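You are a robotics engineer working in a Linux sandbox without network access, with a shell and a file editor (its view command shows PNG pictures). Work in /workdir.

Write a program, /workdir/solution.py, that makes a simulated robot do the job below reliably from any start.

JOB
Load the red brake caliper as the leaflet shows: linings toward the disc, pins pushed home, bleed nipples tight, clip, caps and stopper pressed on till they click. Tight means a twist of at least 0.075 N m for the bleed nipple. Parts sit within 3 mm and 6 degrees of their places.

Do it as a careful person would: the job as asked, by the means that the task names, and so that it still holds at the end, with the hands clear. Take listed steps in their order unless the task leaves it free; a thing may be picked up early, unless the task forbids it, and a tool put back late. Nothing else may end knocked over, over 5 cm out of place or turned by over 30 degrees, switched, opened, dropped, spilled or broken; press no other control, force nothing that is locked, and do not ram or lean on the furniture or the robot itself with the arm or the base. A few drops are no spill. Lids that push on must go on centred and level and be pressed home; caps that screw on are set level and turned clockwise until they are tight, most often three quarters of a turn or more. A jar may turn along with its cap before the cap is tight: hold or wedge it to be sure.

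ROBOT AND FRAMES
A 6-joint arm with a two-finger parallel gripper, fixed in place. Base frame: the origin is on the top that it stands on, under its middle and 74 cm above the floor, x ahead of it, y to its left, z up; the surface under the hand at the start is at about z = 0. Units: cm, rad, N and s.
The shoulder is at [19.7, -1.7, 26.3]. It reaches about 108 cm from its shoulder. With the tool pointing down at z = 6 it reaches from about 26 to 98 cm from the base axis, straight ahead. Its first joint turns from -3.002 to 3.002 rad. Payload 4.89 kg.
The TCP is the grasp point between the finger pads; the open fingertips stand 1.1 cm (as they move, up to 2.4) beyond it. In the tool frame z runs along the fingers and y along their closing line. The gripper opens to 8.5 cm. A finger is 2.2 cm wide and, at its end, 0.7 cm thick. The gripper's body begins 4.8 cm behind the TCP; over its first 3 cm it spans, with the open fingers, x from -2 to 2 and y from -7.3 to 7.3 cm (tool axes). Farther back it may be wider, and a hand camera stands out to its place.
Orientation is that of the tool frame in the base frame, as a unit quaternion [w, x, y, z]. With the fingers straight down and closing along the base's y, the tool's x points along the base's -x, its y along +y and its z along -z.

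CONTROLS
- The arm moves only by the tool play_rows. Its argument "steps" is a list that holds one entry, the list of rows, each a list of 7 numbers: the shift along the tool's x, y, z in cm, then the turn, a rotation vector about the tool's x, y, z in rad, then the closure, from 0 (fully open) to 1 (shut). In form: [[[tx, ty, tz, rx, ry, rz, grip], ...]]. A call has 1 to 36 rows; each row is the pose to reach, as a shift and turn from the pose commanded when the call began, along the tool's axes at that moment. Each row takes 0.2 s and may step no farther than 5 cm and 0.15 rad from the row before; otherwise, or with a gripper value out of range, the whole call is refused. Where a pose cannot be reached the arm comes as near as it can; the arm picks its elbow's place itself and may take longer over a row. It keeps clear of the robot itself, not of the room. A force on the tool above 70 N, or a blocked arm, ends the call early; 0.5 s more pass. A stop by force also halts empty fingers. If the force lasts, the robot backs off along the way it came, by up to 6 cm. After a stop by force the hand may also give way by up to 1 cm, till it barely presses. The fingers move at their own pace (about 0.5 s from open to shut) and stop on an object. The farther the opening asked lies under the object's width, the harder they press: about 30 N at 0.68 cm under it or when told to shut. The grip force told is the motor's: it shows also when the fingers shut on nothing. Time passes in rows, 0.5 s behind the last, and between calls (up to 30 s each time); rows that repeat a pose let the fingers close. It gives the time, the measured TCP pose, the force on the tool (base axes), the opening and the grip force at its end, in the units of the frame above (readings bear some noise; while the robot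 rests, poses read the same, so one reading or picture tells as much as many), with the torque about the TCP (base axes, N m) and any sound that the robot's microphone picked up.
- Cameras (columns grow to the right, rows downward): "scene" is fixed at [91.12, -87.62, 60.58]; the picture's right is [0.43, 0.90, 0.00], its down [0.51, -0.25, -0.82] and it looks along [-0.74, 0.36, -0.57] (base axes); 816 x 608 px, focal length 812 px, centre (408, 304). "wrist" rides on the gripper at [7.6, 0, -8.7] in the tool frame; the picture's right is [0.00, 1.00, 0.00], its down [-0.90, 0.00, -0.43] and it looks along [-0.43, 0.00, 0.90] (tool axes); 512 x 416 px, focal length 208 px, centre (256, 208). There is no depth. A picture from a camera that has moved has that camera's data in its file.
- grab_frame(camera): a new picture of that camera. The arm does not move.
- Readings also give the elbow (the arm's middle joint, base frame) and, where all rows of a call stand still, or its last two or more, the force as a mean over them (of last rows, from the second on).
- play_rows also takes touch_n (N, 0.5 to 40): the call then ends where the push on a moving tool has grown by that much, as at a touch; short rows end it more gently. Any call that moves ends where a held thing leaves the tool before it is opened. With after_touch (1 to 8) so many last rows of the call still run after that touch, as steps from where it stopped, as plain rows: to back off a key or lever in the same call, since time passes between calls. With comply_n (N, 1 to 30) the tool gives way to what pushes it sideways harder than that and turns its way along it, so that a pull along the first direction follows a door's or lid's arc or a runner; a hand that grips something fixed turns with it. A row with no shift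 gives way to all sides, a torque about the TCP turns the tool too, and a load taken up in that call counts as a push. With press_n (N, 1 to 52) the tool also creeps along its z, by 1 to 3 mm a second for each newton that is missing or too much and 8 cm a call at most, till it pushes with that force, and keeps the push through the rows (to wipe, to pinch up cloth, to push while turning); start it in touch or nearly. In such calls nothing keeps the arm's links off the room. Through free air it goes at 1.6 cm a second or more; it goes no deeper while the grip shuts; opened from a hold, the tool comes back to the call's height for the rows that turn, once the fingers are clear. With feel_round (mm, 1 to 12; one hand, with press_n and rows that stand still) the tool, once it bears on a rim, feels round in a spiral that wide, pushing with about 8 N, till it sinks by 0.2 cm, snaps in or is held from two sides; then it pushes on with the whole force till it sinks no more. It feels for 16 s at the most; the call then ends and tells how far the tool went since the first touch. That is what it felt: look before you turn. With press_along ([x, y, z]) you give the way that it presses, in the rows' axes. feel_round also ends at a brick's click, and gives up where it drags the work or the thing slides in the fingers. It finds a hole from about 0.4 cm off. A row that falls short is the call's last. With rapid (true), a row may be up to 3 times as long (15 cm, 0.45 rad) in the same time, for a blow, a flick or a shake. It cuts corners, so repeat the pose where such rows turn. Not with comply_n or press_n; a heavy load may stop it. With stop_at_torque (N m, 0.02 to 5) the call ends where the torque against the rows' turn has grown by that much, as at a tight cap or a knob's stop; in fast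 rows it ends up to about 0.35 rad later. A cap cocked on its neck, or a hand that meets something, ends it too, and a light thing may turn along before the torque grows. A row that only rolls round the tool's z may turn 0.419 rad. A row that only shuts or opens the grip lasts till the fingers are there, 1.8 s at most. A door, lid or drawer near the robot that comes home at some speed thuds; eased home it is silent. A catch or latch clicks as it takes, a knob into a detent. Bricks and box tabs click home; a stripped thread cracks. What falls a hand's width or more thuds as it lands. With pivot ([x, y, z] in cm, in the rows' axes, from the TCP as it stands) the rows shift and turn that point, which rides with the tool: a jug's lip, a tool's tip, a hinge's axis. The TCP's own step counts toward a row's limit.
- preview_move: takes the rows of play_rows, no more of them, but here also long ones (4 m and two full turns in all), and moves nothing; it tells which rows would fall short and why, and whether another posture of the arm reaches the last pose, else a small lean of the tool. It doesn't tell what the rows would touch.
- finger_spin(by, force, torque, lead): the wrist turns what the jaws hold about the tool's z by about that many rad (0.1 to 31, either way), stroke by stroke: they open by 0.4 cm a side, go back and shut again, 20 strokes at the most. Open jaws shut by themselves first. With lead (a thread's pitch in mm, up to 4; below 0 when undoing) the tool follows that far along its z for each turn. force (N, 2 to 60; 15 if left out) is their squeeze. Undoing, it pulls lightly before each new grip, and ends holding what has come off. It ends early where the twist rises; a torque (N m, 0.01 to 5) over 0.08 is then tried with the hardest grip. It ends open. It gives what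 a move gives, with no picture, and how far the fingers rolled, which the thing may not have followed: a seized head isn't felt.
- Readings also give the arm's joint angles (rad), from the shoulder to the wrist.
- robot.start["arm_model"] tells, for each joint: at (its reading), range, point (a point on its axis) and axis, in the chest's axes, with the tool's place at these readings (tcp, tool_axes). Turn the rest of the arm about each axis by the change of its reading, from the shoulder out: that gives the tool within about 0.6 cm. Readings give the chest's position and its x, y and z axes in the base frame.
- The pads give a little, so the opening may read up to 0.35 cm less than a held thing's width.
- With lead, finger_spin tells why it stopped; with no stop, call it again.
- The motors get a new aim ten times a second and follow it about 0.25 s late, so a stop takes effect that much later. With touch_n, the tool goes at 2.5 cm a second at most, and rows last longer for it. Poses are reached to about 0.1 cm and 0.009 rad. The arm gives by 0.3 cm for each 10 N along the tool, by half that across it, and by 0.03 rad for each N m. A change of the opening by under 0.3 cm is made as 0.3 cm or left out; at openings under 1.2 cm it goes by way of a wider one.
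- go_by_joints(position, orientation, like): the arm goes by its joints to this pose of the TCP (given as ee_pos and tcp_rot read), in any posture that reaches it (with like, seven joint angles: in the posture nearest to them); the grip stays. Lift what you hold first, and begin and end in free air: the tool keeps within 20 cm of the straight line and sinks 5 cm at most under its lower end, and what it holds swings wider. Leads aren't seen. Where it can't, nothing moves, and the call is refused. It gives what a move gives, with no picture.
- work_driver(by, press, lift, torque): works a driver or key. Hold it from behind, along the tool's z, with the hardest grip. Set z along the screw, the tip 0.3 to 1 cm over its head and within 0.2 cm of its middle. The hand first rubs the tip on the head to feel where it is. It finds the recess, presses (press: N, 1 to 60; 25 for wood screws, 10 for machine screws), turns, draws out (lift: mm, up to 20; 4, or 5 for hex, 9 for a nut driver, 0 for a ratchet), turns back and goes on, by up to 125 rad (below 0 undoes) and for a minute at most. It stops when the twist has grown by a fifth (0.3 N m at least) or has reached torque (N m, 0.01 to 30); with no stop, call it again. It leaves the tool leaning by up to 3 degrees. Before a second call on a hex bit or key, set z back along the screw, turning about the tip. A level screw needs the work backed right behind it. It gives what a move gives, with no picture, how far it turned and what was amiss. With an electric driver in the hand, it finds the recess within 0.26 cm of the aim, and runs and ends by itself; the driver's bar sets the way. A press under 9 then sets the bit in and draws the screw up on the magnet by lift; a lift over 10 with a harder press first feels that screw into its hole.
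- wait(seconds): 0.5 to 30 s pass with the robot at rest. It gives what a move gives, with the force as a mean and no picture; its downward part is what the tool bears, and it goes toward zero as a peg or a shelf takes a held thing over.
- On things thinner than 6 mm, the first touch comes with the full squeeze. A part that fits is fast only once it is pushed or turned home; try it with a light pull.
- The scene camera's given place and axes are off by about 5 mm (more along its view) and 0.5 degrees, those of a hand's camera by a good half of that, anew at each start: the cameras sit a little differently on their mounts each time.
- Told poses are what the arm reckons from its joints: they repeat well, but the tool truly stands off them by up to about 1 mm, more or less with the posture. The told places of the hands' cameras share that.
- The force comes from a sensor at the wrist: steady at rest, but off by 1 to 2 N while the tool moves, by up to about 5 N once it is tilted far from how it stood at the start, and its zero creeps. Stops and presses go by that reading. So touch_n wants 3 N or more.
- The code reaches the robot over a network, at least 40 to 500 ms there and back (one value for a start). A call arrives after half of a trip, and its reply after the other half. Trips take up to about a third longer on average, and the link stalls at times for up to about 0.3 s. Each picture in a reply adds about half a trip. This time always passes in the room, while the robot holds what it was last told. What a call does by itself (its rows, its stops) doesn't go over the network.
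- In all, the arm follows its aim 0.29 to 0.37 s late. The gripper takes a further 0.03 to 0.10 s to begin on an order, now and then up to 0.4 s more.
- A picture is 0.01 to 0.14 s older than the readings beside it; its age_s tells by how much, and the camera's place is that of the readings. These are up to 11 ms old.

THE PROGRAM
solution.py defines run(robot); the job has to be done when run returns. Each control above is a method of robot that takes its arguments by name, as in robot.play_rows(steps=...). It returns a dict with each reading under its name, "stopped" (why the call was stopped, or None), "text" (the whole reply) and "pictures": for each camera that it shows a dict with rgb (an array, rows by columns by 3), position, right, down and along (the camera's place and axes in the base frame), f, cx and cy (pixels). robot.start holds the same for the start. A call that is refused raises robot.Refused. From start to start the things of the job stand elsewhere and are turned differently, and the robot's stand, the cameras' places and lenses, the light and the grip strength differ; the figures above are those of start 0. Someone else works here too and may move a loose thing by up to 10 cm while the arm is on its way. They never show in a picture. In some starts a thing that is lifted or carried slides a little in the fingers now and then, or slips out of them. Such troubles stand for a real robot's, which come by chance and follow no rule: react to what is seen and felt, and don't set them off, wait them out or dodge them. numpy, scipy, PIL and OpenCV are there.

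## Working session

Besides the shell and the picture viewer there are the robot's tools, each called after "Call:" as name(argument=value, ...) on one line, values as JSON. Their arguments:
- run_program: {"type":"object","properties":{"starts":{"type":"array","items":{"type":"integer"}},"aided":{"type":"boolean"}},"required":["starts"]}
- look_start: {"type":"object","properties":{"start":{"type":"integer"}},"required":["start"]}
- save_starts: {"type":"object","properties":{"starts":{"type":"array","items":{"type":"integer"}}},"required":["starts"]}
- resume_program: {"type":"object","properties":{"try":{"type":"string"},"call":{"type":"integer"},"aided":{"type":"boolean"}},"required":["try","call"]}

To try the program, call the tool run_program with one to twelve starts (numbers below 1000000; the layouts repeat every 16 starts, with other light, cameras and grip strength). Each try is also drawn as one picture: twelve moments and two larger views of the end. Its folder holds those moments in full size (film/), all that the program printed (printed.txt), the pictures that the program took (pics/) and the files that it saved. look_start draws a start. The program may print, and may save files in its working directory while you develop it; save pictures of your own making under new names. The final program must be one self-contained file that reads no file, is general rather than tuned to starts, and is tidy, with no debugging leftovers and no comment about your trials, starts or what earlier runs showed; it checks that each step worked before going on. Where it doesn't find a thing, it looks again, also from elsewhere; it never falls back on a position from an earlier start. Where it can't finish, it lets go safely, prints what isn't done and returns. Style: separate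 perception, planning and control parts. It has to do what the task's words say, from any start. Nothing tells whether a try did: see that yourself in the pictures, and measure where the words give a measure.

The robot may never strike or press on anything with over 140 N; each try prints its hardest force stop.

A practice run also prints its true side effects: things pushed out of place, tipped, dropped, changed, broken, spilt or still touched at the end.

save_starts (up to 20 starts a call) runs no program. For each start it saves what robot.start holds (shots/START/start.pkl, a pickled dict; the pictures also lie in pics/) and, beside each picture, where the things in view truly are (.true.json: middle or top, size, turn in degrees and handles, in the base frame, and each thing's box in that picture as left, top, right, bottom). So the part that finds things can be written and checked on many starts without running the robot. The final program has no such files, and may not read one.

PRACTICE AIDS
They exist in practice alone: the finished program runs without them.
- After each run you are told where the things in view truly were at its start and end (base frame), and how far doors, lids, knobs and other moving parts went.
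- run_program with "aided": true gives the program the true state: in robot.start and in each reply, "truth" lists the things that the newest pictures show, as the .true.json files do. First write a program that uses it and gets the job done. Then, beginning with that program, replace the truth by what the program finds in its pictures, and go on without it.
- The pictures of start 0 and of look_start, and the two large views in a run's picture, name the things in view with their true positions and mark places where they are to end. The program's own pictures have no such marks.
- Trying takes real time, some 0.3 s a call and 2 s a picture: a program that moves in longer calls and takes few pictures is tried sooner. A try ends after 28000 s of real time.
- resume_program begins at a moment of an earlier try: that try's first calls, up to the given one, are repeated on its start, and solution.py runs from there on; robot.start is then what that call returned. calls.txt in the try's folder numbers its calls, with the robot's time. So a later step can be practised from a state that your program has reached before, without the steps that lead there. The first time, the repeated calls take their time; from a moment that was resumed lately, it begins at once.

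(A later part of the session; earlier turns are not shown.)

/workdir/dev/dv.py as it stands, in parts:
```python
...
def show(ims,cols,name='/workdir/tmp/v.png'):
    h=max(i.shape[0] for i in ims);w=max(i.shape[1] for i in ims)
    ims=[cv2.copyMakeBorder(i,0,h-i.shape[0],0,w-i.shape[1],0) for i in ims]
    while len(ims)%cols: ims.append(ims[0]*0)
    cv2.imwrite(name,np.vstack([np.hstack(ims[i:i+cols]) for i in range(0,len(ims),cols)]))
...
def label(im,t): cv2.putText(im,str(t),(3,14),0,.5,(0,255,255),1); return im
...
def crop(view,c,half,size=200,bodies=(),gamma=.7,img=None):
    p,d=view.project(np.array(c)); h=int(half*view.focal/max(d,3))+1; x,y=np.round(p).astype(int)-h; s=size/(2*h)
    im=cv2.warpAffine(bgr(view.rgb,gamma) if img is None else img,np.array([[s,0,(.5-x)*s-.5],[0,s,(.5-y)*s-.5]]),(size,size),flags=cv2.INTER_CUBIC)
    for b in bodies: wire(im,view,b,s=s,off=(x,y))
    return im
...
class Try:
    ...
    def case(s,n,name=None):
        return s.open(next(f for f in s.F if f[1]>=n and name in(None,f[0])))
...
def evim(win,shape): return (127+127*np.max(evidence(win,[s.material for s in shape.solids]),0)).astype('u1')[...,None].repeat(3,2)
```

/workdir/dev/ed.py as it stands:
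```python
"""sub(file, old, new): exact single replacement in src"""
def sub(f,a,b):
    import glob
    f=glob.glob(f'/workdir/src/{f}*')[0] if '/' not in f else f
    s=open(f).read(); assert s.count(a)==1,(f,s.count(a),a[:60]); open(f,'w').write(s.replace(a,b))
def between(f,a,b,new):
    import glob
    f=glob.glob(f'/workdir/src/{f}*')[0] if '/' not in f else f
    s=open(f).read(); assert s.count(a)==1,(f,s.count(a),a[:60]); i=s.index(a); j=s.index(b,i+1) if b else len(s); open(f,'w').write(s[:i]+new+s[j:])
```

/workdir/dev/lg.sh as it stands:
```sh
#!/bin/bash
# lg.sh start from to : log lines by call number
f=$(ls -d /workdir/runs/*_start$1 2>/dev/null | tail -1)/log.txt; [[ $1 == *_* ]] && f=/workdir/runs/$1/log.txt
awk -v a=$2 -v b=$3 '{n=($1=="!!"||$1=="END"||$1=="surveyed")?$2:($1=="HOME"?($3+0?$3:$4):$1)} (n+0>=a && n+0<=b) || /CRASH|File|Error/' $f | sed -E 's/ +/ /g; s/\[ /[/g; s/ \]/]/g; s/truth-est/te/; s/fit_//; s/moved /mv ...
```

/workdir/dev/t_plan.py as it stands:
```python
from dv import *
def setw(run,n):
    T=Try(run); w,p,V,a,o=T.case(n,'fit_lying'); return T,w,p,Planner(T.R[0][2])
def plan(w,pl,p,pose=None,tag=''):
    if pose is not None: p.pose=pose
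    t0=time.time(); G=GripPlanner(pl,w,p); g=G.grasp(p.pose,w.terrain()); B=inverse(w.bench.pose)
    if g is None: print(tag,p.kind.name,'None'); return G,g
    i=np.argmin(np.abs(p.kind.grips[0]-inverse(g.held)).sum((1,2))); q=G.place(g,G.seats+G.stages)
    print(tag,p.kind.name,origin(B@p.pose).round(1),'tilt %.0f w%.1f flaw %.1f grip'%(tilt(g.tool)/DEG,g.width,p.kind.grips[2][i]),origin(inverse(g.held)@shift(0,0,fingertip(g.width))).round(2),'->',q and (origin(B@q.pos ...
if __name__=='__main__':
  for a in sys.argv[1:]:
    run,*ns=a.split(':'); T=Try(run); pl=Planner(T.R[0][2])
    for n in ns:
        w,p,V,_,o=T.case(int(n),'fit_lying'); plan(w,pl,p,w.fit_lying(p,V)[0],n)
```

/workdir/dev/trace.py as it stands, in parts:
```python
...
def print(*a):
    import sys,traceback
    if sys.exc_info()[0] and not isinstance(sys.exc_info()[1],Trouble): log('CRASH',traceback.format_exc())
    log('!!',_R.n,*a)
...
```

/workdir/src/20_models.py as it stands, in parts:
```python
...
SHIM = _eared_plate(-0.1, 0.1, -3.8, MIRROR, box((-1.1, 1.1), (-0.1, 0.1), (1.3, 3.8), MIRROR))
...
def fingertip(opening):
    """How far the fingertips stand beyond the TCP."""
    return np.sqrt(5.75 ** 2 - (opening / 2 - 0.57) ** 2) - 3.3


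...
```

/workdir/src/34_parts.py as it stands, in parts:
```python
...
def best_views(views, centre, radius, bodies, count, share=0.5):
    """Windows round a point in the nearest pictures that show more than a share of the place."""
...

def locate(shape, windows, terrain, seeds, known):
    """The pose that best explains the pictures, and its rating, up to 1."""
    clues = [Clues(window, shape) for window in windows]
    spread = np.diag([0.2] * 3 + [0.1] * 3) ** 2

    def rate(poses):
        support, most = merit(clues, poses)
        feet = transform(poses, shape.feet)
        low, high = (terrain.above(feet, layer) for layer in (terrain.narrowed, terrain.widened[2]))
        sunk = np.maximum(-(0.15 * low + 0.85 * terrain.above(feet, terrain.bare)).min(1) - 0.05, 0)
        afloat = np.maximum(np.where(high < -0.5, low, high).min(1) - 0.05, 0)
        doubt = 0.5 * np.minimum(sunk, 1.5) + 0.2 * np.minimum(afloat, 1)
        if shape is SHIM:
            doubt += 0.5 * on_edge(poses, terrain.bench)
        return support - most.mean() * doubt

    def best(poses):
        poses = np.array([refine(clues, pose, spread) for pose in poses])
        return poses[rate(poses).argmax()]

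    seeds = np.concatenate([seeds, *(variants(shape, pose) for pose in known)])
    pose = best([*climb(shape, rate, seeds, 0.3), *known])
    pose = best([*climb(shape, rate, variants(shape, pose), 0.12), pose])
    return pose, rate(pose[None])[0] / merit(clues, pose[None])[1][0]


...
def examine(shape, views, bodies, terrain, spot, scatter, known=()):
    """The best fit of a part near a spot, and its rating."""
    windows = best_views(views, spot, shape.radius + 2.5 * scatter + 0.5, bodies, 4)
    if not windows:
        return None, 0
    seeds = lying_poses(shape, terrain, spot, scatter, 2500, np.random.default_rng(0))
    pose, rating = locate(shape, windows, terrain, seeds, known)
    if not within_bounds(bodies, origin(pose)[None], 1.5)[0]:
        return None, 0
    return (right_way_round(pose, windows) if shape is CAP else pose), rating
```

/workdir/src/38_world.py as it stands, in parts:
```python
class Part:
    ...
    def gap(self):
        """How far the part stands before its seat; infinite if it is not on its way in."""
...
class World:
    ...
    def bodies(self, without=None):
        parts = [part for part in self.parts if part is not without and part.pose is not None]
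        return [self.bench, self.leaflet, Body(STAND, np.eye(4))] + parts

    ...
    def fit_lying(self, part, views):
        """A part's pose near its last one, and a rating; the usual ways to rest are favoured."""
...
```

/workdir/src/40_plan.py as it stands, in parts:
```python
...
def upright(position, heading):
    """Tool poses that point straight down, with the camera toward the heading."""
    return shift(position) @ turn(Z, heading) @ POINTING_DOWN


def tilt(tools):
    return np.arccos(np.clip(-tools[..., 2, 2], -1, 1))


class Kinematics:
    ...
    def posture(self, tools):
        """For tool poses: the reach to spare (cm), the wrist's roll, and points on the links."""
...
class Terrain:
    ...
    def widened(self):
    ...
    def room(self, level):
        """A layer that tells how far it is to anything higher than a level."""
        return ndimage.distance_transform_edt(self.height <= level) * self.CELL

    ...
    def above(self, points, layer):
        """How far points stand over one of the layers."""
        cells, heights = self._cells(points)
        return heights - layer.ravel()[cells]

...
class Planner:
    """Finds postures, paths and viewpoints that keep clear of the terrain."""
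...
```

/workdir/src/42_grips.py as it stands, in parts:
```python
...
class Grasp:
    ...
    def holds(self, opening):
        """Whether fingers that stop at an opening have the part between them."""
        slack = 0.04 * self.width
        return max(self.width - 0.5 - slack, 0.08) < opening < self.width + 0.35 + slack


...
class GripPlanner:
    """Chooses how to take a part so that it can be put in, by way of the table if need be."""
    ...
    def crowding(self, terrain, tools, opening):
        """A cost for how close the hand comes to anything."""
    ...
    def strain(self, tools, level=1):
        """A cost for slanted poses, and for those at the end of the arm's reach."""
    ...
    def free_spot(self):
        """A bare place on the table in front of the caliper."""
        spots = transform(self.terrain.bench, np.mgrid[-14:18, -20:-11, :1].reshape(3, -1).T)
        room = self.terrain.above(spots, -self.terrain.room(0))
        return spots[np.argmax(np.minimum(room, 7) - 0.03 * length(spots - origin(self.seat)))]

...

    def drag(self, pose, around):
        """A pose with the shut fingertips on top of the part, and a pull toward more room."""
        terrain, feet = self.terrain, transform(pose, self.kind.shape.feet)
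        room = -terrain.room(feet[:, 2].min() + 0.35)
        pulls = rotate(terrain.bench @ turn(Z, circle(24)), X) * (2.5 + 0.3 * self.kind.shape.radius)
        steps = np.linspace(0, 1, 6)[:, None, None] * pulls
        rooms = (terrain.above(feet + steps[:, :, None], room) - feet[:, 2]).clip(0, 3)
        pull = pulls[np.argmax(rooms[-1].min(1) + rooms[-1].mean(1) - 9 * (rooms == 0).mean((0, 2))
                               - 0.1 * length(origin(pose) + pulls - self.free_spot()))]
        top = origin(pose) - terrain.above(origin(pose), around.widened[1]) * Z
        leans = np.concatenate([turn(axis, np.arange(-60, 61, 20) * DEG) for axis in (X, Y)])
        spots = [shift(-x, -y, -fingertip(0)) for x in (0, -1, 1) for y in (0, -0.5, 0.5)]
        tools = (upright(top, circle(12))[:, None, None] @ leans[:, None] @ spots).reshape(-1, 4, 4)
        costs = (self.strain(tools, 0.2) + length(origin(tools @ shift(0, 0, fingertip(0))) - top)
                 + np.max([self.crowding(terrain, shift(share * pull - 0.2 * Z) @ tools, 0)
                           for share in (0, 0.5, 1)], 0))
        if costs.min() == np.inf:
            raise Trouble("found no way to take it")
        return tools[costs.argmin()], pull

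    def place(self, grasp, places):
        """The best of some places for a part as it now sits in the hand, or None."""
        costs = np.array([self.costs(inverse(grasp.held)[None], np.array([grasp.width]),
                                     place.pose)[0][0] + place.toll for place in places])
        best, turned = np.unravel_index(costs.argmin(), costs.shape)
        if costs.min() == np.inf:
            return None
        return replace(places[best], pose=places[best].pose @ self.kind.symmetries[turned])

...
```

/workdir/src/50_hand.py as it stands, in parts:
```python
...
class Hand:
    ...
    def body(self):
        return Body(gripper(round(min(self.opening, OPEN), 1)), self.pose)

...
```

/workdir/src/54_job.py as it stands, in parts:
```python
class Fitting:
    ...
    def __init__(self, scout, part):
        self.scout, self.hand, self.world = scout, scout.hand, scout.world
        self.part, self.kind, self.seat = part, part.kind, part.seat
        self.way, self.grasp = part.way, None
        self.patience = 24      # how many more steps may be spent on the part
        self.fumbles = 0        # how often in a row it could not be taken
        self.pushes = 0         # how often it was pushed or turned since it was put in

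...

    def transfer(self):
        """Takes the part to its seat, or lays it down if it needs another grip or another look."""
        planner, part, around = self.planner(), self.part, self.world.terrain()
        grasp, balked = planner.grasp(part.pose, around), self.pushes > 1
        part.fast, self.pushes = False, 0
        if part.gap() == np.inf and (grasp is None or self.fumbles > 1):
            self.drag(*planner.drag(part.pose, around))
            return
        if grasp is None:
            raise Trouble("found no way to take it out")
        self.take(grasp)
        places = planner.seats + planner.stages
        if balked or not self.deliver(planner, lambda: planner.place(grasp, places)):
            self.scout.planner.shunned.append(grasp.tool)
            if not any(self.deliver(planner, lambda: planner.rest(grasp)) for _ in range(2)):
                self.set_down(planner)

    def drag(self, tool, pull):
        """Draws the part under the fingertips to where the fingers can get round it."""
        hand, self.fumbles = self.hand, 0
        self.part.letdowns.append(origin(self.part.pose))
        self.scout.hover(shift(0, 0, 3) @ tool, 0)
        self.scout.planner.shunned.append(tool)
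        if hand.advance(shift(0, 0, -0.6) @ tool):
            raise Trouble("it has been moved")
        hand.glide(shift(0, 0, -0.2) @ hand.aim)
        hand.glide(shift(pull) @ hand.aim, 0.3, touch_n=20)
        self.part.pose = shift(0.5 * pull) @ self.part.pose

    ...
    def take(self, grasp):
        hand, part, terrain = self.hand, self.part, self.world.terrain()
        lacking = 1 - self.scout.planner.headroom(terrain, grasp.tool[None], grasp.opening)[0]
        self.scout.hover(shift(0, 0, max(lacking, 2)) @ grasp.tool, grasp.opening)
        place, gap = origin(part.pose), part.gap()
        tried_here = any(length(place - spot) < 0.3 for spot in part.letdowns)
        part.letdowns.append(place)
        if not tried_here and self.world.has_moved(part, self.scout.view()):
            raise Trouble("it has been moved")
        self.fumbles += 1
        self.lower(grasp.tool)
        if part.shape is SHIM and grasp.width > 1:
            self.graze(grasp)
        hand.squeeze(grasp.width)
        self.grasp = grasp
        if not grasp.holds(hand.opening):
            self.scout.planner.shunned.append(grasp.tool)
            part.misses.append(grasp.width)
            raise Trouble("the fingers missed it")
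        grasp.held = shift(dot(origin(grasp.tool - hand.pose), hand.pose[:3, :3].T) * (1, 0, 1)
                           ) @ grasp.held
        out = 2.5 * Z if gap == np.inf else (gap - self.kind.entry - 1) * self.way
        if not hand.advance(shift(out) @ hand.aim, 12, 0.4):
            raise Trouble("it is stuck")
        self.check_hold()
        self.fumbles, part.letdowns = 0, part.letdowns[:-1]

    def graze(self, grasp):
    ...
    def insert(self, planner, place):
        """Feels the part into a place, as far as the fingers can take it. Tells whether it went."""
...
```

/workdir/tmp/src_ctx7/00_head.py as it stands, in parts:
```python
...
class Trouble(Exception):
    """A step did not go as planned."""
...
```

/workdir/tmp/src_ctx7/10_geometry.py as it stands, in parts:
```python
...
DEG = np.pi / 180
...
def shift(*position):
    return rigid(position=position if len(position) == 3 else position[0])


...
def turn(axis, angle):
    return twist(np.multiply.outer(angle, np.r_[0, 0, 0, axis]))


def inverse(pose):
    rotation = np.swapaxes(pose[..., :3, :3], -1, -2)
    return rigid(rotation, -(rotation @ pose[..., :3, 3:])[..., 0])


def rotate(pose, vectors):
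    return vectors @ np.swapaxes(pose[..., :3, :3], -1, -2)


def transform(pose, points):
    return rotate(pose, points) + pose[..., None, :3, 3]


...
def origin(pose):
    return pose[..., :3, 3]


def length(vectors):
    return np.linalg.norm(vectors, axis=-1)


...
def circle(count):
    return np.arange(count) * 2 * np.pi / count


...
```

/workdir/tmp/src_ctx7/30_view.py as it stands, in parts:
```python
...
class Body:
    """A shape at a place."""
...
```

```bash
cd /workdir; for a in "030_start10 204 262" "030_start8 495 520" "030_start1 565 735"; do dev/lg.sh $a 135 | grep -v "raised\|blocked" | head -26; echo; done
```

```text
 204 heard thud
!! 204 shim: chaos
 210 lying shim [-24.53 7.23 2.39] z [-0.99 0.03 -0.14] r=0.34 mv7.81 126deg te [0.29 -0.13 -0.79] t89
 210 grasp [-24.44 7.24 4.17] tilt 22 w7.8 o8.5 stages
 216 graze -0.40
!! 217 shim: the fingers missed it
 227 lying shim [-24.32 7.21 1.68] z [0.04 1. 0.01] r=0.67 mv0.31 92deg te [0.08 -0.11 -0.08] t89
 227 grasp None 
 227 DRAG [-23.55 5.86 3.67] tilt 40 [-4.08 0. 0.]
 235 SHORT [-25.69 5.86 4.12] F[0.1 -0.2 0.6] w0.00 ['row 9 (row 9: joint 3 at its end (1 is at the shoulder); short by 0.4 cm and 0.0 
 245 lying shim [-25.45 7.16 0.76] z [0.02 1. -0.01] r=0.67 mv1.30 13deg te [0.01 -0.06 -0.06] t90
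 245 grasp None 
 245 DRAG [-24.15 6.16 2.98] tilt 20 [-4.08 0. 0.]
 253 SHORT [-24.64 6.15 3.1] F[1.3 -1.2 4.4] w0.00 ['row 3 (row 3: joint 3 at its end (1 is at the shoulder); short by 0.4 cm and 0.0 r
 260 lying shim [-25.92 7.21 0.69] z [0.01 1. -0.01] r=0.66 mv1.57 180deg te [0.08 -0.11 -0.09] t90
 260 grasp None 
!! 260 shim: found no way to take it

 495 heard thud
!! 495 shim: chaos
 501 lying shim [-17.51 9.67 4.63] z [-1. 0.05 -0.09] r=0.08 mv2.62 95deg te [17.62 -12.07 1.17] t0
 510 candidates shim [-41.7 18.3 1.9] 0.76 [4.6 6.1 3.7] 0.22 [-2.4 1.8 9.] 0.20 [15.7 7. 3.6] 0.16
 517 lying shim [-41.88 18.33 1.5] z [-0.45 -0.89 0.09] r=0.53 mv0.47 180deg te [-0.21 0.47 -1.4] t90
 517 grasp None 
!! 517 shim: found no way to take it

!! 565 pin: chaos
 571 lying pin [9.74 3.75 0.44] z [-0.05 -1. -0.01] r=0.51 mv7.50 8deg 
 571 grasp None 
 571 DRAG [11.04 3.75 2.79] tilt 20 [1. 3.74 0.]
 587 lying pin [9.8 4.09 0.46] z [-0.03 -1. 0.04] r=0.64 mv1.59 4deg 
 587 grasp None 
 587 DRAG [11.1 4.09 2.81] tilt 20 [1. 3.74 0.]
 602 lying pin [9.62 4.19 0.54] z [-0.03 -1. 0.02] r=0.52 mv1.90 2deg 
 602 grasp None 
 602 DRAG [10.45 4.2 3.06] tilt 20 [1. 3.74 0.]
 617 lying pin [9.64 5.18 0.51] z [-0.02 -1. 0.04] r=0.49 mv1.01 1deg 
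 617 grasp None 
 617 DRAG [10.46 5.18 3.04] tilt 20 [1. 3.74 0.]
 632 lying pin [9.56 6.14 0.54] z [0. -1. 0.05] r=0.56 mv1.08 1deg 
 632 grasp None 
 632 DRAG [10.41 6.61 3.06] tilt 20 [1. 3.74 0.]
 647 lying pin [9.48 6.28 0.51] z [0. -1. 0.03] r=0.52 mv1.83 1deg 
 647 grasp None 
 647 DRAG [10.69 6.73 3.03] tilt 20 [1. 3.74 0.]
 663 lying pin [9.52 7.42 0.46] z [0.04 -1. 0.04] r=0.67 mv0.86 3deg 
 663 grasp None 
 663 DRAG [10.02 8.25 2.98] tilt 20 [1. 3.74 0.]
 679 lying pin [9.38 7.82 0.64] z [0.05 -1. 0.03] r=0.55 mv1.61 2deg 
 679 grasp None 
 679 DRAG [9.38 7.82 3.3] tilt 0 [-1. 3.74 0.]
 694 lying pin [8.74 10.67 0.48] z [0.23 -0.97 0.05] r=0.49 mv1.00 10deg 
```

```bash
cd /workdir; python3 - <<'E'
import sys; sys.path.insert(0,'dev')
from ed import *
sub('34','def locate(shape, windows, terrain, seeds, known):\n    """The pose that best explains the pictures, and its rating, up to 1."""',
 'def locate(shape, windows, terrain, twins, seeds, known):\n    """The pose that best explains the pictures, clear of its twins, and its rating, up to 1."""')
sub('34','''        if shape is SHIM:
            doubt +=''','''        for twin in twins:
            skin = transform(inverse(twin.pose) @ poses, shape.skin[::len(shape.skin) // 20, :3])
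            doubt += 0.6 * np.any([solid.holds(skin, 0.2) for solid in shape.solids], 0).mean(1)
        if shape is SHIM:
            doubt +=''')
sub('34','''    pose, rating = locate(shape, windows, terrain, seeds, known)
''','''    twins = [body for body in bodies
             if body.shape is shape and length(origin(body.pose) - spot) < 3 * shape.radius]
    pose, rating = locate(shape, windows, terrain, twins, seeds, known)
''')
between('42','    def drag(self','    def place(self','''    def pulls(self, pose):
        """Shifts that bring the part to where it is easier to take, the best first."""
        terrain, feet = self.terrain, transform(pose, self.kind.shape.feet)
        ways = rotate(terrain.bench @ turn(Z, circle(16)), X)
        pulls = np.concatenate([size * ways for size in (2, 2 + 0.7 * self.kind.shape.radius)])
        steps = np.linspace(0, 1, 6)[:, None, None, None] * pulls[:, None]
        rooms = terrain.above(feet + steps, -terrain.room(feet[:, 2].min() + 0.35)) - feet[:, 2]
        takes = [(self.costs(self.grips, self.widths, shift(pull) @ pose)[0].min(1) + self.flaws).min()
                 for pull in pulls]
        costs = (np.minimum(takes, 14) + 40 * (rooms < 0.01).mean((0, 2)) - rooms[-1].clip(0, 2).mean(1)
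                 + 0.4 * length(origin(pose) + pulls - self.free_spot()))
        return pulls[np.argsort(costs)]

    def drag(self, pose, around):
        """A pose with the shut fingertips on top of the part, and the way to pull it."""
        top = origin(pose) - self.terrain.above(origin(pose), around.widened[1]) * Z
        leans = np.concatenate([turn(axis, np.arange(-60, 61, 20) * DEG) for axis in (X, Y)])
        tips = (upright(top, circle(12))[:, None] @ leans).reshape(-1, 4, 4)
        lowest = np.sign(tips[:, 2, :3].round(2)) * (1, 0.6, 0) - fingertip(0) * Z
        tools = np.concatenate([shift(0.3 * aside) @ tips @ shift(lowest) for aside in (0 * X, X, Y, -X, -Y)])
        for pull in self.pulls(pose)[:8]:
            costs = np.max([self.strain(moved, 0.2) + self.crowding(self.terrain, moved, 0)
                            for moved in shift(np.outer((0, 0.5, 1), pull))[:, None] @ tools], 0)
            costs += np.repeat((0, 1, 1, 1, 1), len(tips))
            if costs.min() < np.inf:
                return tools[costs.argmin()], pull
        raise Trouble("found no way to take it")

''')
between('54','    def transfer','        self.take(grasp)','''    def transfer(self):
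        """Takes the part to its seat, or lays it down if it needs another grip or another look."""
        planner, part, around = self.planner(), self.part, self.world.terrain()
        grasp, balked = planner.grasp(part.pose, around), self.pushes > 1
        part.fast, self.pushes = False, 0
        part.letdowns.append(origin(part.pose))
        if part.gap() == np.inf and (grasp is None or self.fumbles > 1):
            self.drag(*planner.drag(part.pose, around))
            return
        if grasp is None:
            raise Trouble("found no way to take it out")
''')
sub('54','''        self.take(grasp)
''','''        self.take(grasp)
        part.letdowns.pop()
''')
sub('54','''        self.part.letdowns.append(origin(self.part.pose))
        self.scout.hover''','''        self.scout.hover''')
sub('54','''        place, gap = origin(part.pose), part.gap()
        tried_here = any(length(place - spot) < 0.3 for spot in part.letdowns)
        part.letdowns.append(place)
''','''        tried_here = any(length(origin(part.pose) - spot) < 0.3 for spot in part.letdowns[:-1])
''')
sub('54','''        out = 2.5 * Z if gap == np.inf else (gap - self.kind.entry - 1) * self.way
''','''        out = 2.5 * Z if part.gap() == np.inf else (part.gap() - self.kind.entry - 1) * self.way
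''')
sub('54','''        self.fumbles, part.letdowns = 0, part.letdowns[:-1]
''','''        self.fumbles = 0
''')
E
cd dev; cat > _e.py <<'E'
from t_plan import *
for run,ns in (('030_start10',(227,245,260)),('030_start8',(517,)),('030_start1',(571,632)),('028_start6',(511,)),('030_start0',(778,)),('030_start3',(531,))):
    T=Try(run); pl=Planner(T.R[0][2])
    for n in ns:
        w,p,V,_,o=T.case(n,'fit_lying'); q,r=w.fit_lying(p,V); B=inverse(w.bench.pose)
        if q is None: print(run,n,'none'); continue
        G,g=plan(w,pl,p,q,f'{run}:{n} r={r:.2f} {origin(B@q).round(1)}')
        if g is None:
            t0=time.time()
            try: t,pull=G.drag(q,w.terrain()); print('   drag',origin(B@t@shift(0,0,fingertip(0))),'tilt %.0f'%(tilt(t)/DEG),rotate(B,pull),'%.0fs'%(time.time()-t0))
            except Trouble as e: print('   ',e)
    del T
for lean in (0,20,30,45,60):
    d=np.arange(80,125,.5); t=upright(np.c_[19.7+0*d,d-1.7,0*d+.3],-np.pi/2)@turn(Y,-lean*DEG)@shift(0,0,-2.4); print(lean,t[0,:3,2],d[pl.arm.posture(t)[0]>0].max(),d[pl.arm.posture(shift(0,0,7)@t)[0]>0].max())
E
python3 _e.py 2>&1 | cut -c1-210
```

```text
030_start10:227 r=0.67 [-24.3   7.2   1.7] shim None
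   drag [-24.403   7.876   2.457] tilt 40 [-2.178 -5.259  0.   ] 1s
030_start10:245 r=0.67 [-25.4   7.2   0.8] shim None
    found no way to take it
030_start10:260 r=0.66 [-25.9   7.2   0.7] shim None
    found no way to take it
030_start8:517 r=0.53 [-41.9  18.3   1.5] shim None
    found no way to take it
030_start1:571 r=0.54 [9.7 3.7 0.5] pin None
   drag [8.803 3.732 1.101] tilt 20 [1.414 1.414 0.   ] 0s
030_start1:632 r=0.56 [9.6 6.1 0.5] pin None
   drag [8.624 6.134 1.129] tilt 20 [ 1.414 -1.414 -0.   ] 1s
028_start6:511 r=0.69 [-34.5   2.1   0.1] shim [-34.5   2.1   0.1] tilt 20 w7.6 flaw 6.0 grip [-1.03  0.38 -0.  ] -> ([-18.5, -1.7, 2.6], None, 'tilt 20') 3s
030_start0:778 r=-0.05 [12.5  8.   0.8] pin [12.5  8.   0.8] tilt 0 w1.2 flaw 1.8 grip [-0.42  0.    4.65] -> ([-2.4, -0.8, 7.7], 0.4, 'tilt 0') 0s
030_start3:531 r=0.19 [18.3  6.5  3. ] pin [18.3  6.5  3. ] tilt 15 w1.2 flaw 1.0 grip [-0.42  0.    4.4 ] -> ([-2.4, -0.8, 7.7], 0.4, 'tilt 0') 0s
0 [-0. -0. -1.] 92.5 92.5
20 [-0.     0.342 -0.94 ] 101.0 101.0
30 [-0.     0.5   -0.866] 104.5 105.0
45 [-0.     0.707 -0.707] 107.5 108.5
60 [-0.     0.866 -0.5  ] 108.0 109.5
```

```bash
cd /workdir/dev; cat > _e.py <<'E'
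from t_plan import *
T=Try('030_start10'); pl=Planner(T.R[0][2]); print(pl.arm.shoulder,pl.arm.hand)
w,p,V,_,o=T.case(245,'fit_lying'); p.pose=q=o[0]; G=GripPlanner(pl,w,p); B=inverse(w.bench.pose); around=w.terrain()
print(origin(q),origin(B@shift(pl.arm.shoulder)),rotate(B,G.pulls(q)[:8]))
top = origin(q) - G.terrain.above(origin(q), around.widened[1]) * Z; print(top)
for lean in (-20,-30,-40,-50):
  tips=upright(top,circle(12))@turn(Y,lean*DEG); tools=tips@shift(np.sign(tips[:, 2, :3].round(2)) * (1, 0.6, 0) - fingertip(0) * Z)
  sp,_,links=pl.arm.posture(tools); print(lean,sp.round(1),'\n  ',G.terrain.above(links,G.terrain.arm_layer).min(-1).round(1),'\n  ',G.crowding(G.terrain,tools,0))
ims=[crop(v,origin(q),9,400,[Body(SHIM,q)]) for v in V]; show(ims,3)
E
python3 _e.py 2>&1 | cut -c1-210
```

```text
[ 5.99 -0.02 26.29] 24.203005945362413
[32.778 97.527  0.838] [ 72.016 -19.908  26.222] [[-5.259 -2.178  0.   ]
 [-5.692  0.     0.   ]
 [-4.025 -4.025  0.   ]
 [-5.259  2.178 -0.   ]
 [-4.025  4.025 -0.   ]
 [-0.    -5.692  0.   ]
 [-2.178 -5.259  0.   ]
 [-2.178  5.259 -0.   ]]
[32.778 97.527  0.953]
-20 [-3.7 -3.7 -3.7 -3.7 -3.7 -3.7 -3.7 -3.7 -3.7 -3.7 -3.7 -3.7] 
   [ 5.2  8.3 12.7 12.5 11.6 10.1  9.3  8.8  5.8  4.6  4.6  4.6] 
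   [3.  1.2 0.3 0.  0.  0.  0.  0.3 3.  0.3 6.  0.3]
-30 [-3.7 -3.7 -3.7 -3.7 -3.7 -3.7 -3.7 -3.7  5.   5.4 -3.7 -3.7] 
   [-2.7  1.4  9.9 11.6 11.1  8.9  9.1  3.5  2.5  2.8  1.6 -2.6] 
   [inf 0.3 0.  0.  0.  0.  0.  0.  inf 6.  6.  inf]
-40 [-3.7 -3.7 -3.7 -3.7 -3.7 -3.7 -3.7  0.4  9.3  9.8  3.  -3.7] 
   [ -9.1  -5.8   5.2   9.    9.6   9.6   7.1  -0.3  -1.5  -1.1  -5.2 -10.3] 
   [inf 0.3 0.  0.  0.  0.  0.  inf 6.  inf inf inf]
-50 [-3.7 -3.7 -3.7 -3.7 -3.7 -3.7 -3.7  2.5  9.8 10.2  3.9 -3.7] 
   [-10.8  -9.1   5.7   3.    5.7   7.    4.5  -4.7  -5.9  -5.5 -12.7 -15.3] 
   [inf inf inf inf inf inf inf inf inf inf inf inf]
```

View /workdir/tmp/v.png

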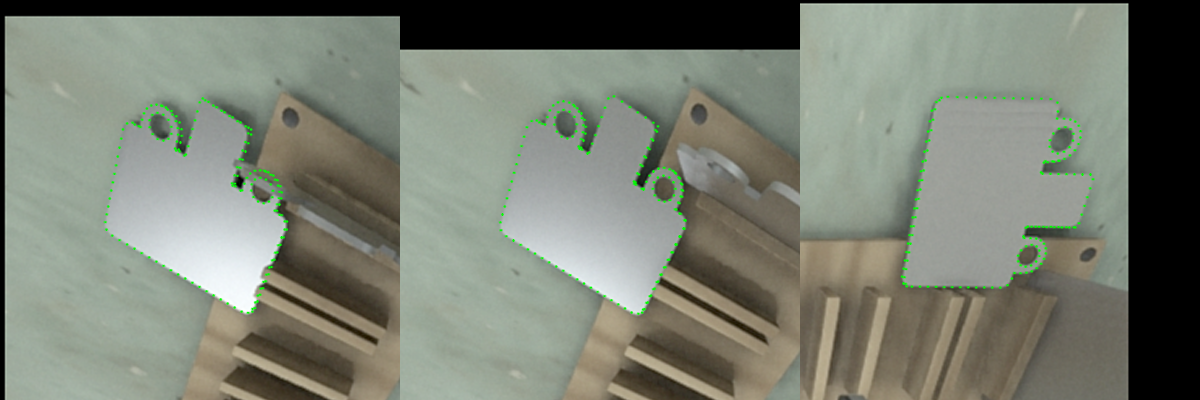

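```bash
cd /workdir; python3 - <<'E'
import sys; sys.path.insert(0,'dev')
from ed import *
between('42','        steps = np.linspace(0, 1, 6)','        return pulls[np.argsort','''        paths = feet + np.linspace(0.2, 1, 5)[:, None, None, None] * pulls[:, None]
        jams = (terrain.above(paths, terrain.height) < -0.25).mean((0, 2))
        rooms = terrain.above(paths[-1] * (1, 1, 0), -terrain.room(0)).clip(0, 2).mean(1)
        takes = [(self.costs(self.grips, self.widths, shift(pull) @ pose)[0].min(1) + self.flaws).min()
                 for pull in pulls]
        costs = (np.minimum(takes, 14) + 8 * jams ** 0.5 + 20 * jams - rooms
                 + 0.4 * length(origin(pose) + pulls - self.free_spot()))
''')
sub('42','self.pulls(pose)[:8]','self.pulls(pose)[:12]')
sub('42','np.arange(-60, 61, 20) * DEG','np.arange(-60, 61, 15) * DEG')
sub('42','upright(top, circle(12))[:, None] @ leans','upright(top, circle(16))[:, None] @ leans')
E
cd dev; cat > _e.py <<'E'
from t_plan import *
for run,ns in (('030_start10',(227,245,260)),('030_start8',(517,)),('030_start1',(571,632)),('028_start0',(850,880))):
    T=Try(run); pl=Planner(T.R[0][2])
    for n in ns:
        w,p,V,_,o=T.case(n,'fit_lying'); q,r=o; B=inverse(w.bench.pose)
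        G,g=plan(w,pl,p,q,f'{run}:{n} r={r:.2f} {origin(B@q).round(1)}')
        if g is None:
            t0=time.time()
            try: t,pull=G.drag(q,w.terrain()); print('   drag',origin(B@t@shift(0,0,fingertip(0))),'tilt %.0f'%(tilt(t)/DEG),rotate(B,pull),'%.0fs'%(time.time()-t0))
            except Trouble as e: print('   ',e)
    del T
E
python3 _e.py 2>&1 | cut -c1-210; cd ..; for a in "030_start6 419 610" "030_start5 384 550" "030_start0 314 502"; do dev/lg.sh $a 135 | grep -v "raised" | awk '/blocked/{n++; if(n>3)next} !/blocked/{if(n>3)print "   ... "n; n=0} {print}' | head -28; echo; done
```

```text
030_start10:227 r=0.67 [-24.3   7.2   1.7] shim None
   drag [-24.687   7.581   2.115] tilt 30 [-0.    -5.692  0.   ] 1s
030_start10:245 r=0.67 [-25.4   7.2   0.8] shim None
   drag [-26.06    7.778   1.371] tilt 30 [-0.    -5.692  0.   ] 1s
030_start10:260 r=0.66 [-25.9   7.2   0.7] shim None
   drag [-26.398   7.41    1.097] tilt 30 [-0.    -5.692  0.   ] 1s
030_start8:517 r=0.53 [-41.9  18.3   1.5] shim None
    found no way to take it
030_start1:571 r=0.51 [9.7 3.7 0.4] pin None
   drag [9.741 3.749 0.681] tilt 0 [0.765 1.848 0.   ] 1s
030_start1:632 r=0.56 [9.6 6.1 0.5] pin None
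   drag [8.598 6.134 1.046] tilt 15 [ 1.414 -1.414 -0.   ] 1s
028_start0:850 r=0.36 [19.9  2.7  1.2] pin None
   drag [20.574  1.978  1.672] tilt 15 [ 4.81  -1.992  0.   ] 1s
028_start0:880 r=0.48 [19.9  2.7  1.3] pin None
   drag [20.771  2.347  1.765] tilt 15 [ 5.207 -0.     0.   ] 1s
 419 heard thud
!! 419 shim: chaos
 425 lying shim [-19.22 9.91 4.6] z [-0. 0. 1.] r=-0.26 mv2.66 180deg te [8.1 -7.47 -3.2] t81
 434 candidates shim [-2.7 7.6 10.8] 0.53 [-0.2 2.3 9.8] 0.47 [0.3 -4.8 6.3] 0.33
 440 lying shim [-18.5 5.7 4.6] z [0. 0. 1.] r=0.47 mv17.03 63deg te [7.38 -3.26 -3.2] t81
 440 grasp [-18.5 5.7 9.61] tilt 0 w0.2 o1.3 
!! 443 shim: it has been moved
 451 lying shim [-18.5 5.66 4.6] z [-0. -0.01 1.] r=0.57 mv0.04 0deg te [7.38 -3.22 -3.2] t81
 451 grasp [-18.5 5.63 9.61] tilt 0 w0.2 o1.3 
!! 456 shim: the fingers missed it
 465 lying shim [-11.7 2.65 1.67] z [-0.92 0.4 0.] r=0.28 mv8.02 134deg te [0.58 -0.21 -0.27] t81
 473 candidates shim
 498 candidates shim [-10.8 2.5 1.4] 0.19
 504 lying shim [-10.95 2.43 1.52] z [0.43 0.9 -0.06] r=0.26 mv0.17 177deg te [-0.17 0.01 -0.12] t81
 532 candidates shim [-38.9 13.2 1.5] 0.77 [10.9 2.6 4.] 0.39 [-4. 0.8 10.6] 0.21 [0.7 7.3 9.4] 0.21
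 539 lying None
 545 lying shim [2.69 8. 8.77] z [-0.83 -0.55 -0.04] r=0.2 mv10.90 119deg te [-2.78 -10.22 -2.97] t0
 551 lying shim [-9.84 0.74 7.4] z [0.95 0.14 0.27] r=0.04 mv6.70 160deg te [-1.28 1.7 -6.] t81
 551 grasp [-11.61 2.61 2.26] tilt 0 w7.8 o8.5 stages
 558 blocked 0.27 before [-11.7 2.56 1.84] F[-0.9 -0.3 1.3] w8.50
 559 graze -0.21
 563 held shim [-11.7 2.57 4.1] z [-0.92 0.4 0.] r=-0.02 mv0.00 0deg te [0.58 -0.27 -0.3] t62
 563 place [-18.5 -1.7 2.6] gap None tilt 0 w7.76
 566 held shim [-18.52 -1.78 5.33] z [0. -1. 0.] r=0.14 mv0.00 0deg te [-0.03 0.76 -0.33] t62
 569 blocked 1.01 before [-18.52 -1.72 5.3] F[-1.3 -1.7 2.9] w7.76
 569 place [-18.5 -1.7 2.6] gap None tilt 0 w7.76
 573 held shim [-18.48 -1.77 5.33] z [-0. 1. -0.] r=-0.1 mv0.00 0deg te [-0.06 -0.81 -0.33] t62
 576 blocked 0.88 before [-18.48 -1.78 5.17] F[2.1 0.3 2.5] w7.76

!! 384 shim: chaos
 390 lying shim [-9.52 8.57 1.] z [0.53 0.85 -0.04] r=0.55 mv10.92 96deg te [0.02 0.03 -0.2] t91
 390 grasp [-8.99 8.32 2.73] tilt 19 w7.6 o8.3 stages
 397 graze -0.41
 401 place [-18.5 -1.7 3.1] gap None tilt 20 w7.60
 416 lying shim [-18.46 -1.68 2.6] z [-0.01 1. -0.] r=0.72 mv0.03 1deg te [-0.02 0.02 0.1] t90
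 416 grasp [-18.46 -1.51 2.67] tilt 45 w7.8 o8.5 stages
 423 blocked 0.30 before [-18.47 -1.48 2.3] F[0. 0.2 1.2] w8.53
 424 graze -0.22
 428 place [-18.5 5.7 4.6] gap None tilt 45 w7.79
 431 held shim [-18.51 5.66 8.65] z [-0. -0. 1.] r=0.49 mv0.00 0deg te [0.04 0.32 -0.25] t1
 436 blocked 2.04 before [-18.52 5.77 6.82] F[-0.7 -1. 1.7] w7.79
 441 blocked 2.06 before [-18.53 5.92 6.84] F[0.1 -1. 2.] w7.79
 446 blocked 2.05 before [-18.44 5.8 6.83] F[-1. -1.3 1.6] w7.79
   ... 12
 500 lying shim [-18.49 5.71 4.6] z [0. 0. 1.] r=1.0 mv0.34 0deg te [0.09 0.05 -0.] t0
 500 grasp [-18.49 5.71 9.62] tilt 0 w0.2 o1.3 
 507 place [0. 2.27 5.9] gap 0.1 tilt 0 w0.21
 514 blocked 2.57 before [-0. 2.39 17.9] F[0. -0.6 -0.2] w0.21
 519 blocked 2.58 before [-0.04 2.59 17.91] F[-0.6 -0.1 1.5] w0.21
 524 blocked 2.58 before [0.12 2.52 17.91] F[-0.6 0. 1.5] w0.21
   ... 6
 548 press [0.01 2.31 11.92] clicks 0
 549 poke [0. 2.27 12.02] True gap 0.00
HOME shim 550 t=936 gap 0.00

!! 314 shim: chaos
 320 lying shim [-11.48 5.33 1.01] z [-0.99 0.12 0.05] r=0.46 mv9.33 114deg te [0.07 -0.06 -0.21] t88
 320 grasp [-10.85 5.25 1.57] tilt 3 w7.8 o8.5 stages
 327 blocked 0.22 before [-10.86 5.27 1.12] F[0.6 0.3 0.8] w8.51
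 328 graze -0.24
 332 place [-18.5 -1.7 2.6] gap None tilt 0 w7.75
 340 blocked 0.30 before [-18.48 -1.09 3.35] F[-0.4 0. 1.3] w7.75
 349 lying shim [-18.5 -1.67 2.6] z [-0.01 -1. 0.] r=0.83 mv0.03 0deg te [0.02 0.01 0.1] t90
 349 grasp [-18.5 -1.45 2.63] tilt 45 w7.8 o8.5 stages
 357 blocked 0.48 before [-18.51 -1.47 2.45] F[0. -0.3 0.6] w8.28
 358 graze -0.03
 362 place [-18.5 5.7 4.6] gap None tilt 45 w7.79
 366 held shim [-18.52 5.71 8.7] z [0. 0. 1.] r=0.03 mv0.00 0deg te [-0.03 -0.09 -0.5] t1
 371 blocked 2.32 before [-18.57 5.68 6.72] F[-0.2 0.6 1.5] w7.79
 376 blocked 0.53 before [-18.51 5.81 4.93] F[-0.7 0.1 2.2] w7.79
 385 lying shim [-18.55 5.49 4.68] z [-0. -0.07 1.] r=0.2 mv0.37 180deg te [0.01 -0.01 -0.08] t4
 393 candidates shim [-18.6 5.5 4.6] 0.12
 399 lying shim [-18.57 5.49 4.64] z [-0. -0.07 1.] r=0.2 mv0.01 0deg te [0.03 -0.01 -0.04] t4
 423 candidates shim [1. 1.8 9.2] 0.43 [5.3 5.9 4.4] 0.27 [-18.3 9.2 3.4] 0.15
 429 lying shim [3.37 -4.31 8.69] z [-0.73 0.27 0.63] r=0.08 mv6.58 103deg te [-21.92 9.79 -4.09] t4
 435 lying shim [0.02 -2.23 5.87] z [-0. 0.01 1.] r=0.13 mv9.82 74deg te [-18.57 7.71 -1.27] t4
 441 lying shim [-20.5 9.92 6.62] z [0.97 0.04 0.26] r=0.02 mv3.91 102deg te [2.02 0.01 -2.02] t0
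 469 candidates shim [-18.4 5.5 6.4] 0.21
 475 lying shim [-18.5 5.71 4.6] z [0. 0. 1.] r=0.87 mv1.78 176deg te [-0.04 0.19 -0.] t3
 475 grasp [-18.5 5.73 9.61] tilt 0 w0.2 o1.3 
 482 place [0. -2.27 5.9] gap 0.1 tilt 0 w0.19
 497 blocked 0.54 before [0.01 -2.31 11.96] F[0.3 -0.2 1.3] w0.00
 500 press [-0. -2.17 11.93] clicks 0
```

```bash
cd /workdir/dev; cat > _e.py <<'E'
from dv import *
ims=[]
T=Try('030_start6')
for n,name,k in ((434,'candidates',0),(434,'candidates',1),(465,'fit_lying',0),(504,'fit_lying',0),(532,'candidates',1)):
    w,p,V,a,o=T.case(n,name); q=o[k][0] if name=='candidates' else o[0]
    for v in best_views(V,origin(q),7,w.bodies(p),2):
        ims+=[label(crop(v,origin(q),6.5,250),n),crop(v,origin(q),6.5,250,[Body(SHIM,q)],img=evim(v,SHIM))]
T=Try('030_start0')
for n,name,k in ((423,'candidates',0),(385,'fit_lying',0),(320,'fit_lying',0),(660,'fit_lying',0)):
    w,p,V,a,o=T.case(n,name); q=o[k][0] if name=='candidates' else o[0]
    for v in best_views(V,origin(q),7,w.bodies(p),2):
        ims+=[label(crop(v,origin(q),6.5,250),n),crop(v,origin(q),6.5,250,[Body(SHIM,q)],img=evim(v,SHIM))]
show([cv2.resize(i,(200,200)) for i in ims],8)
E
python3 _e.py
```

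```text
(no output)
```

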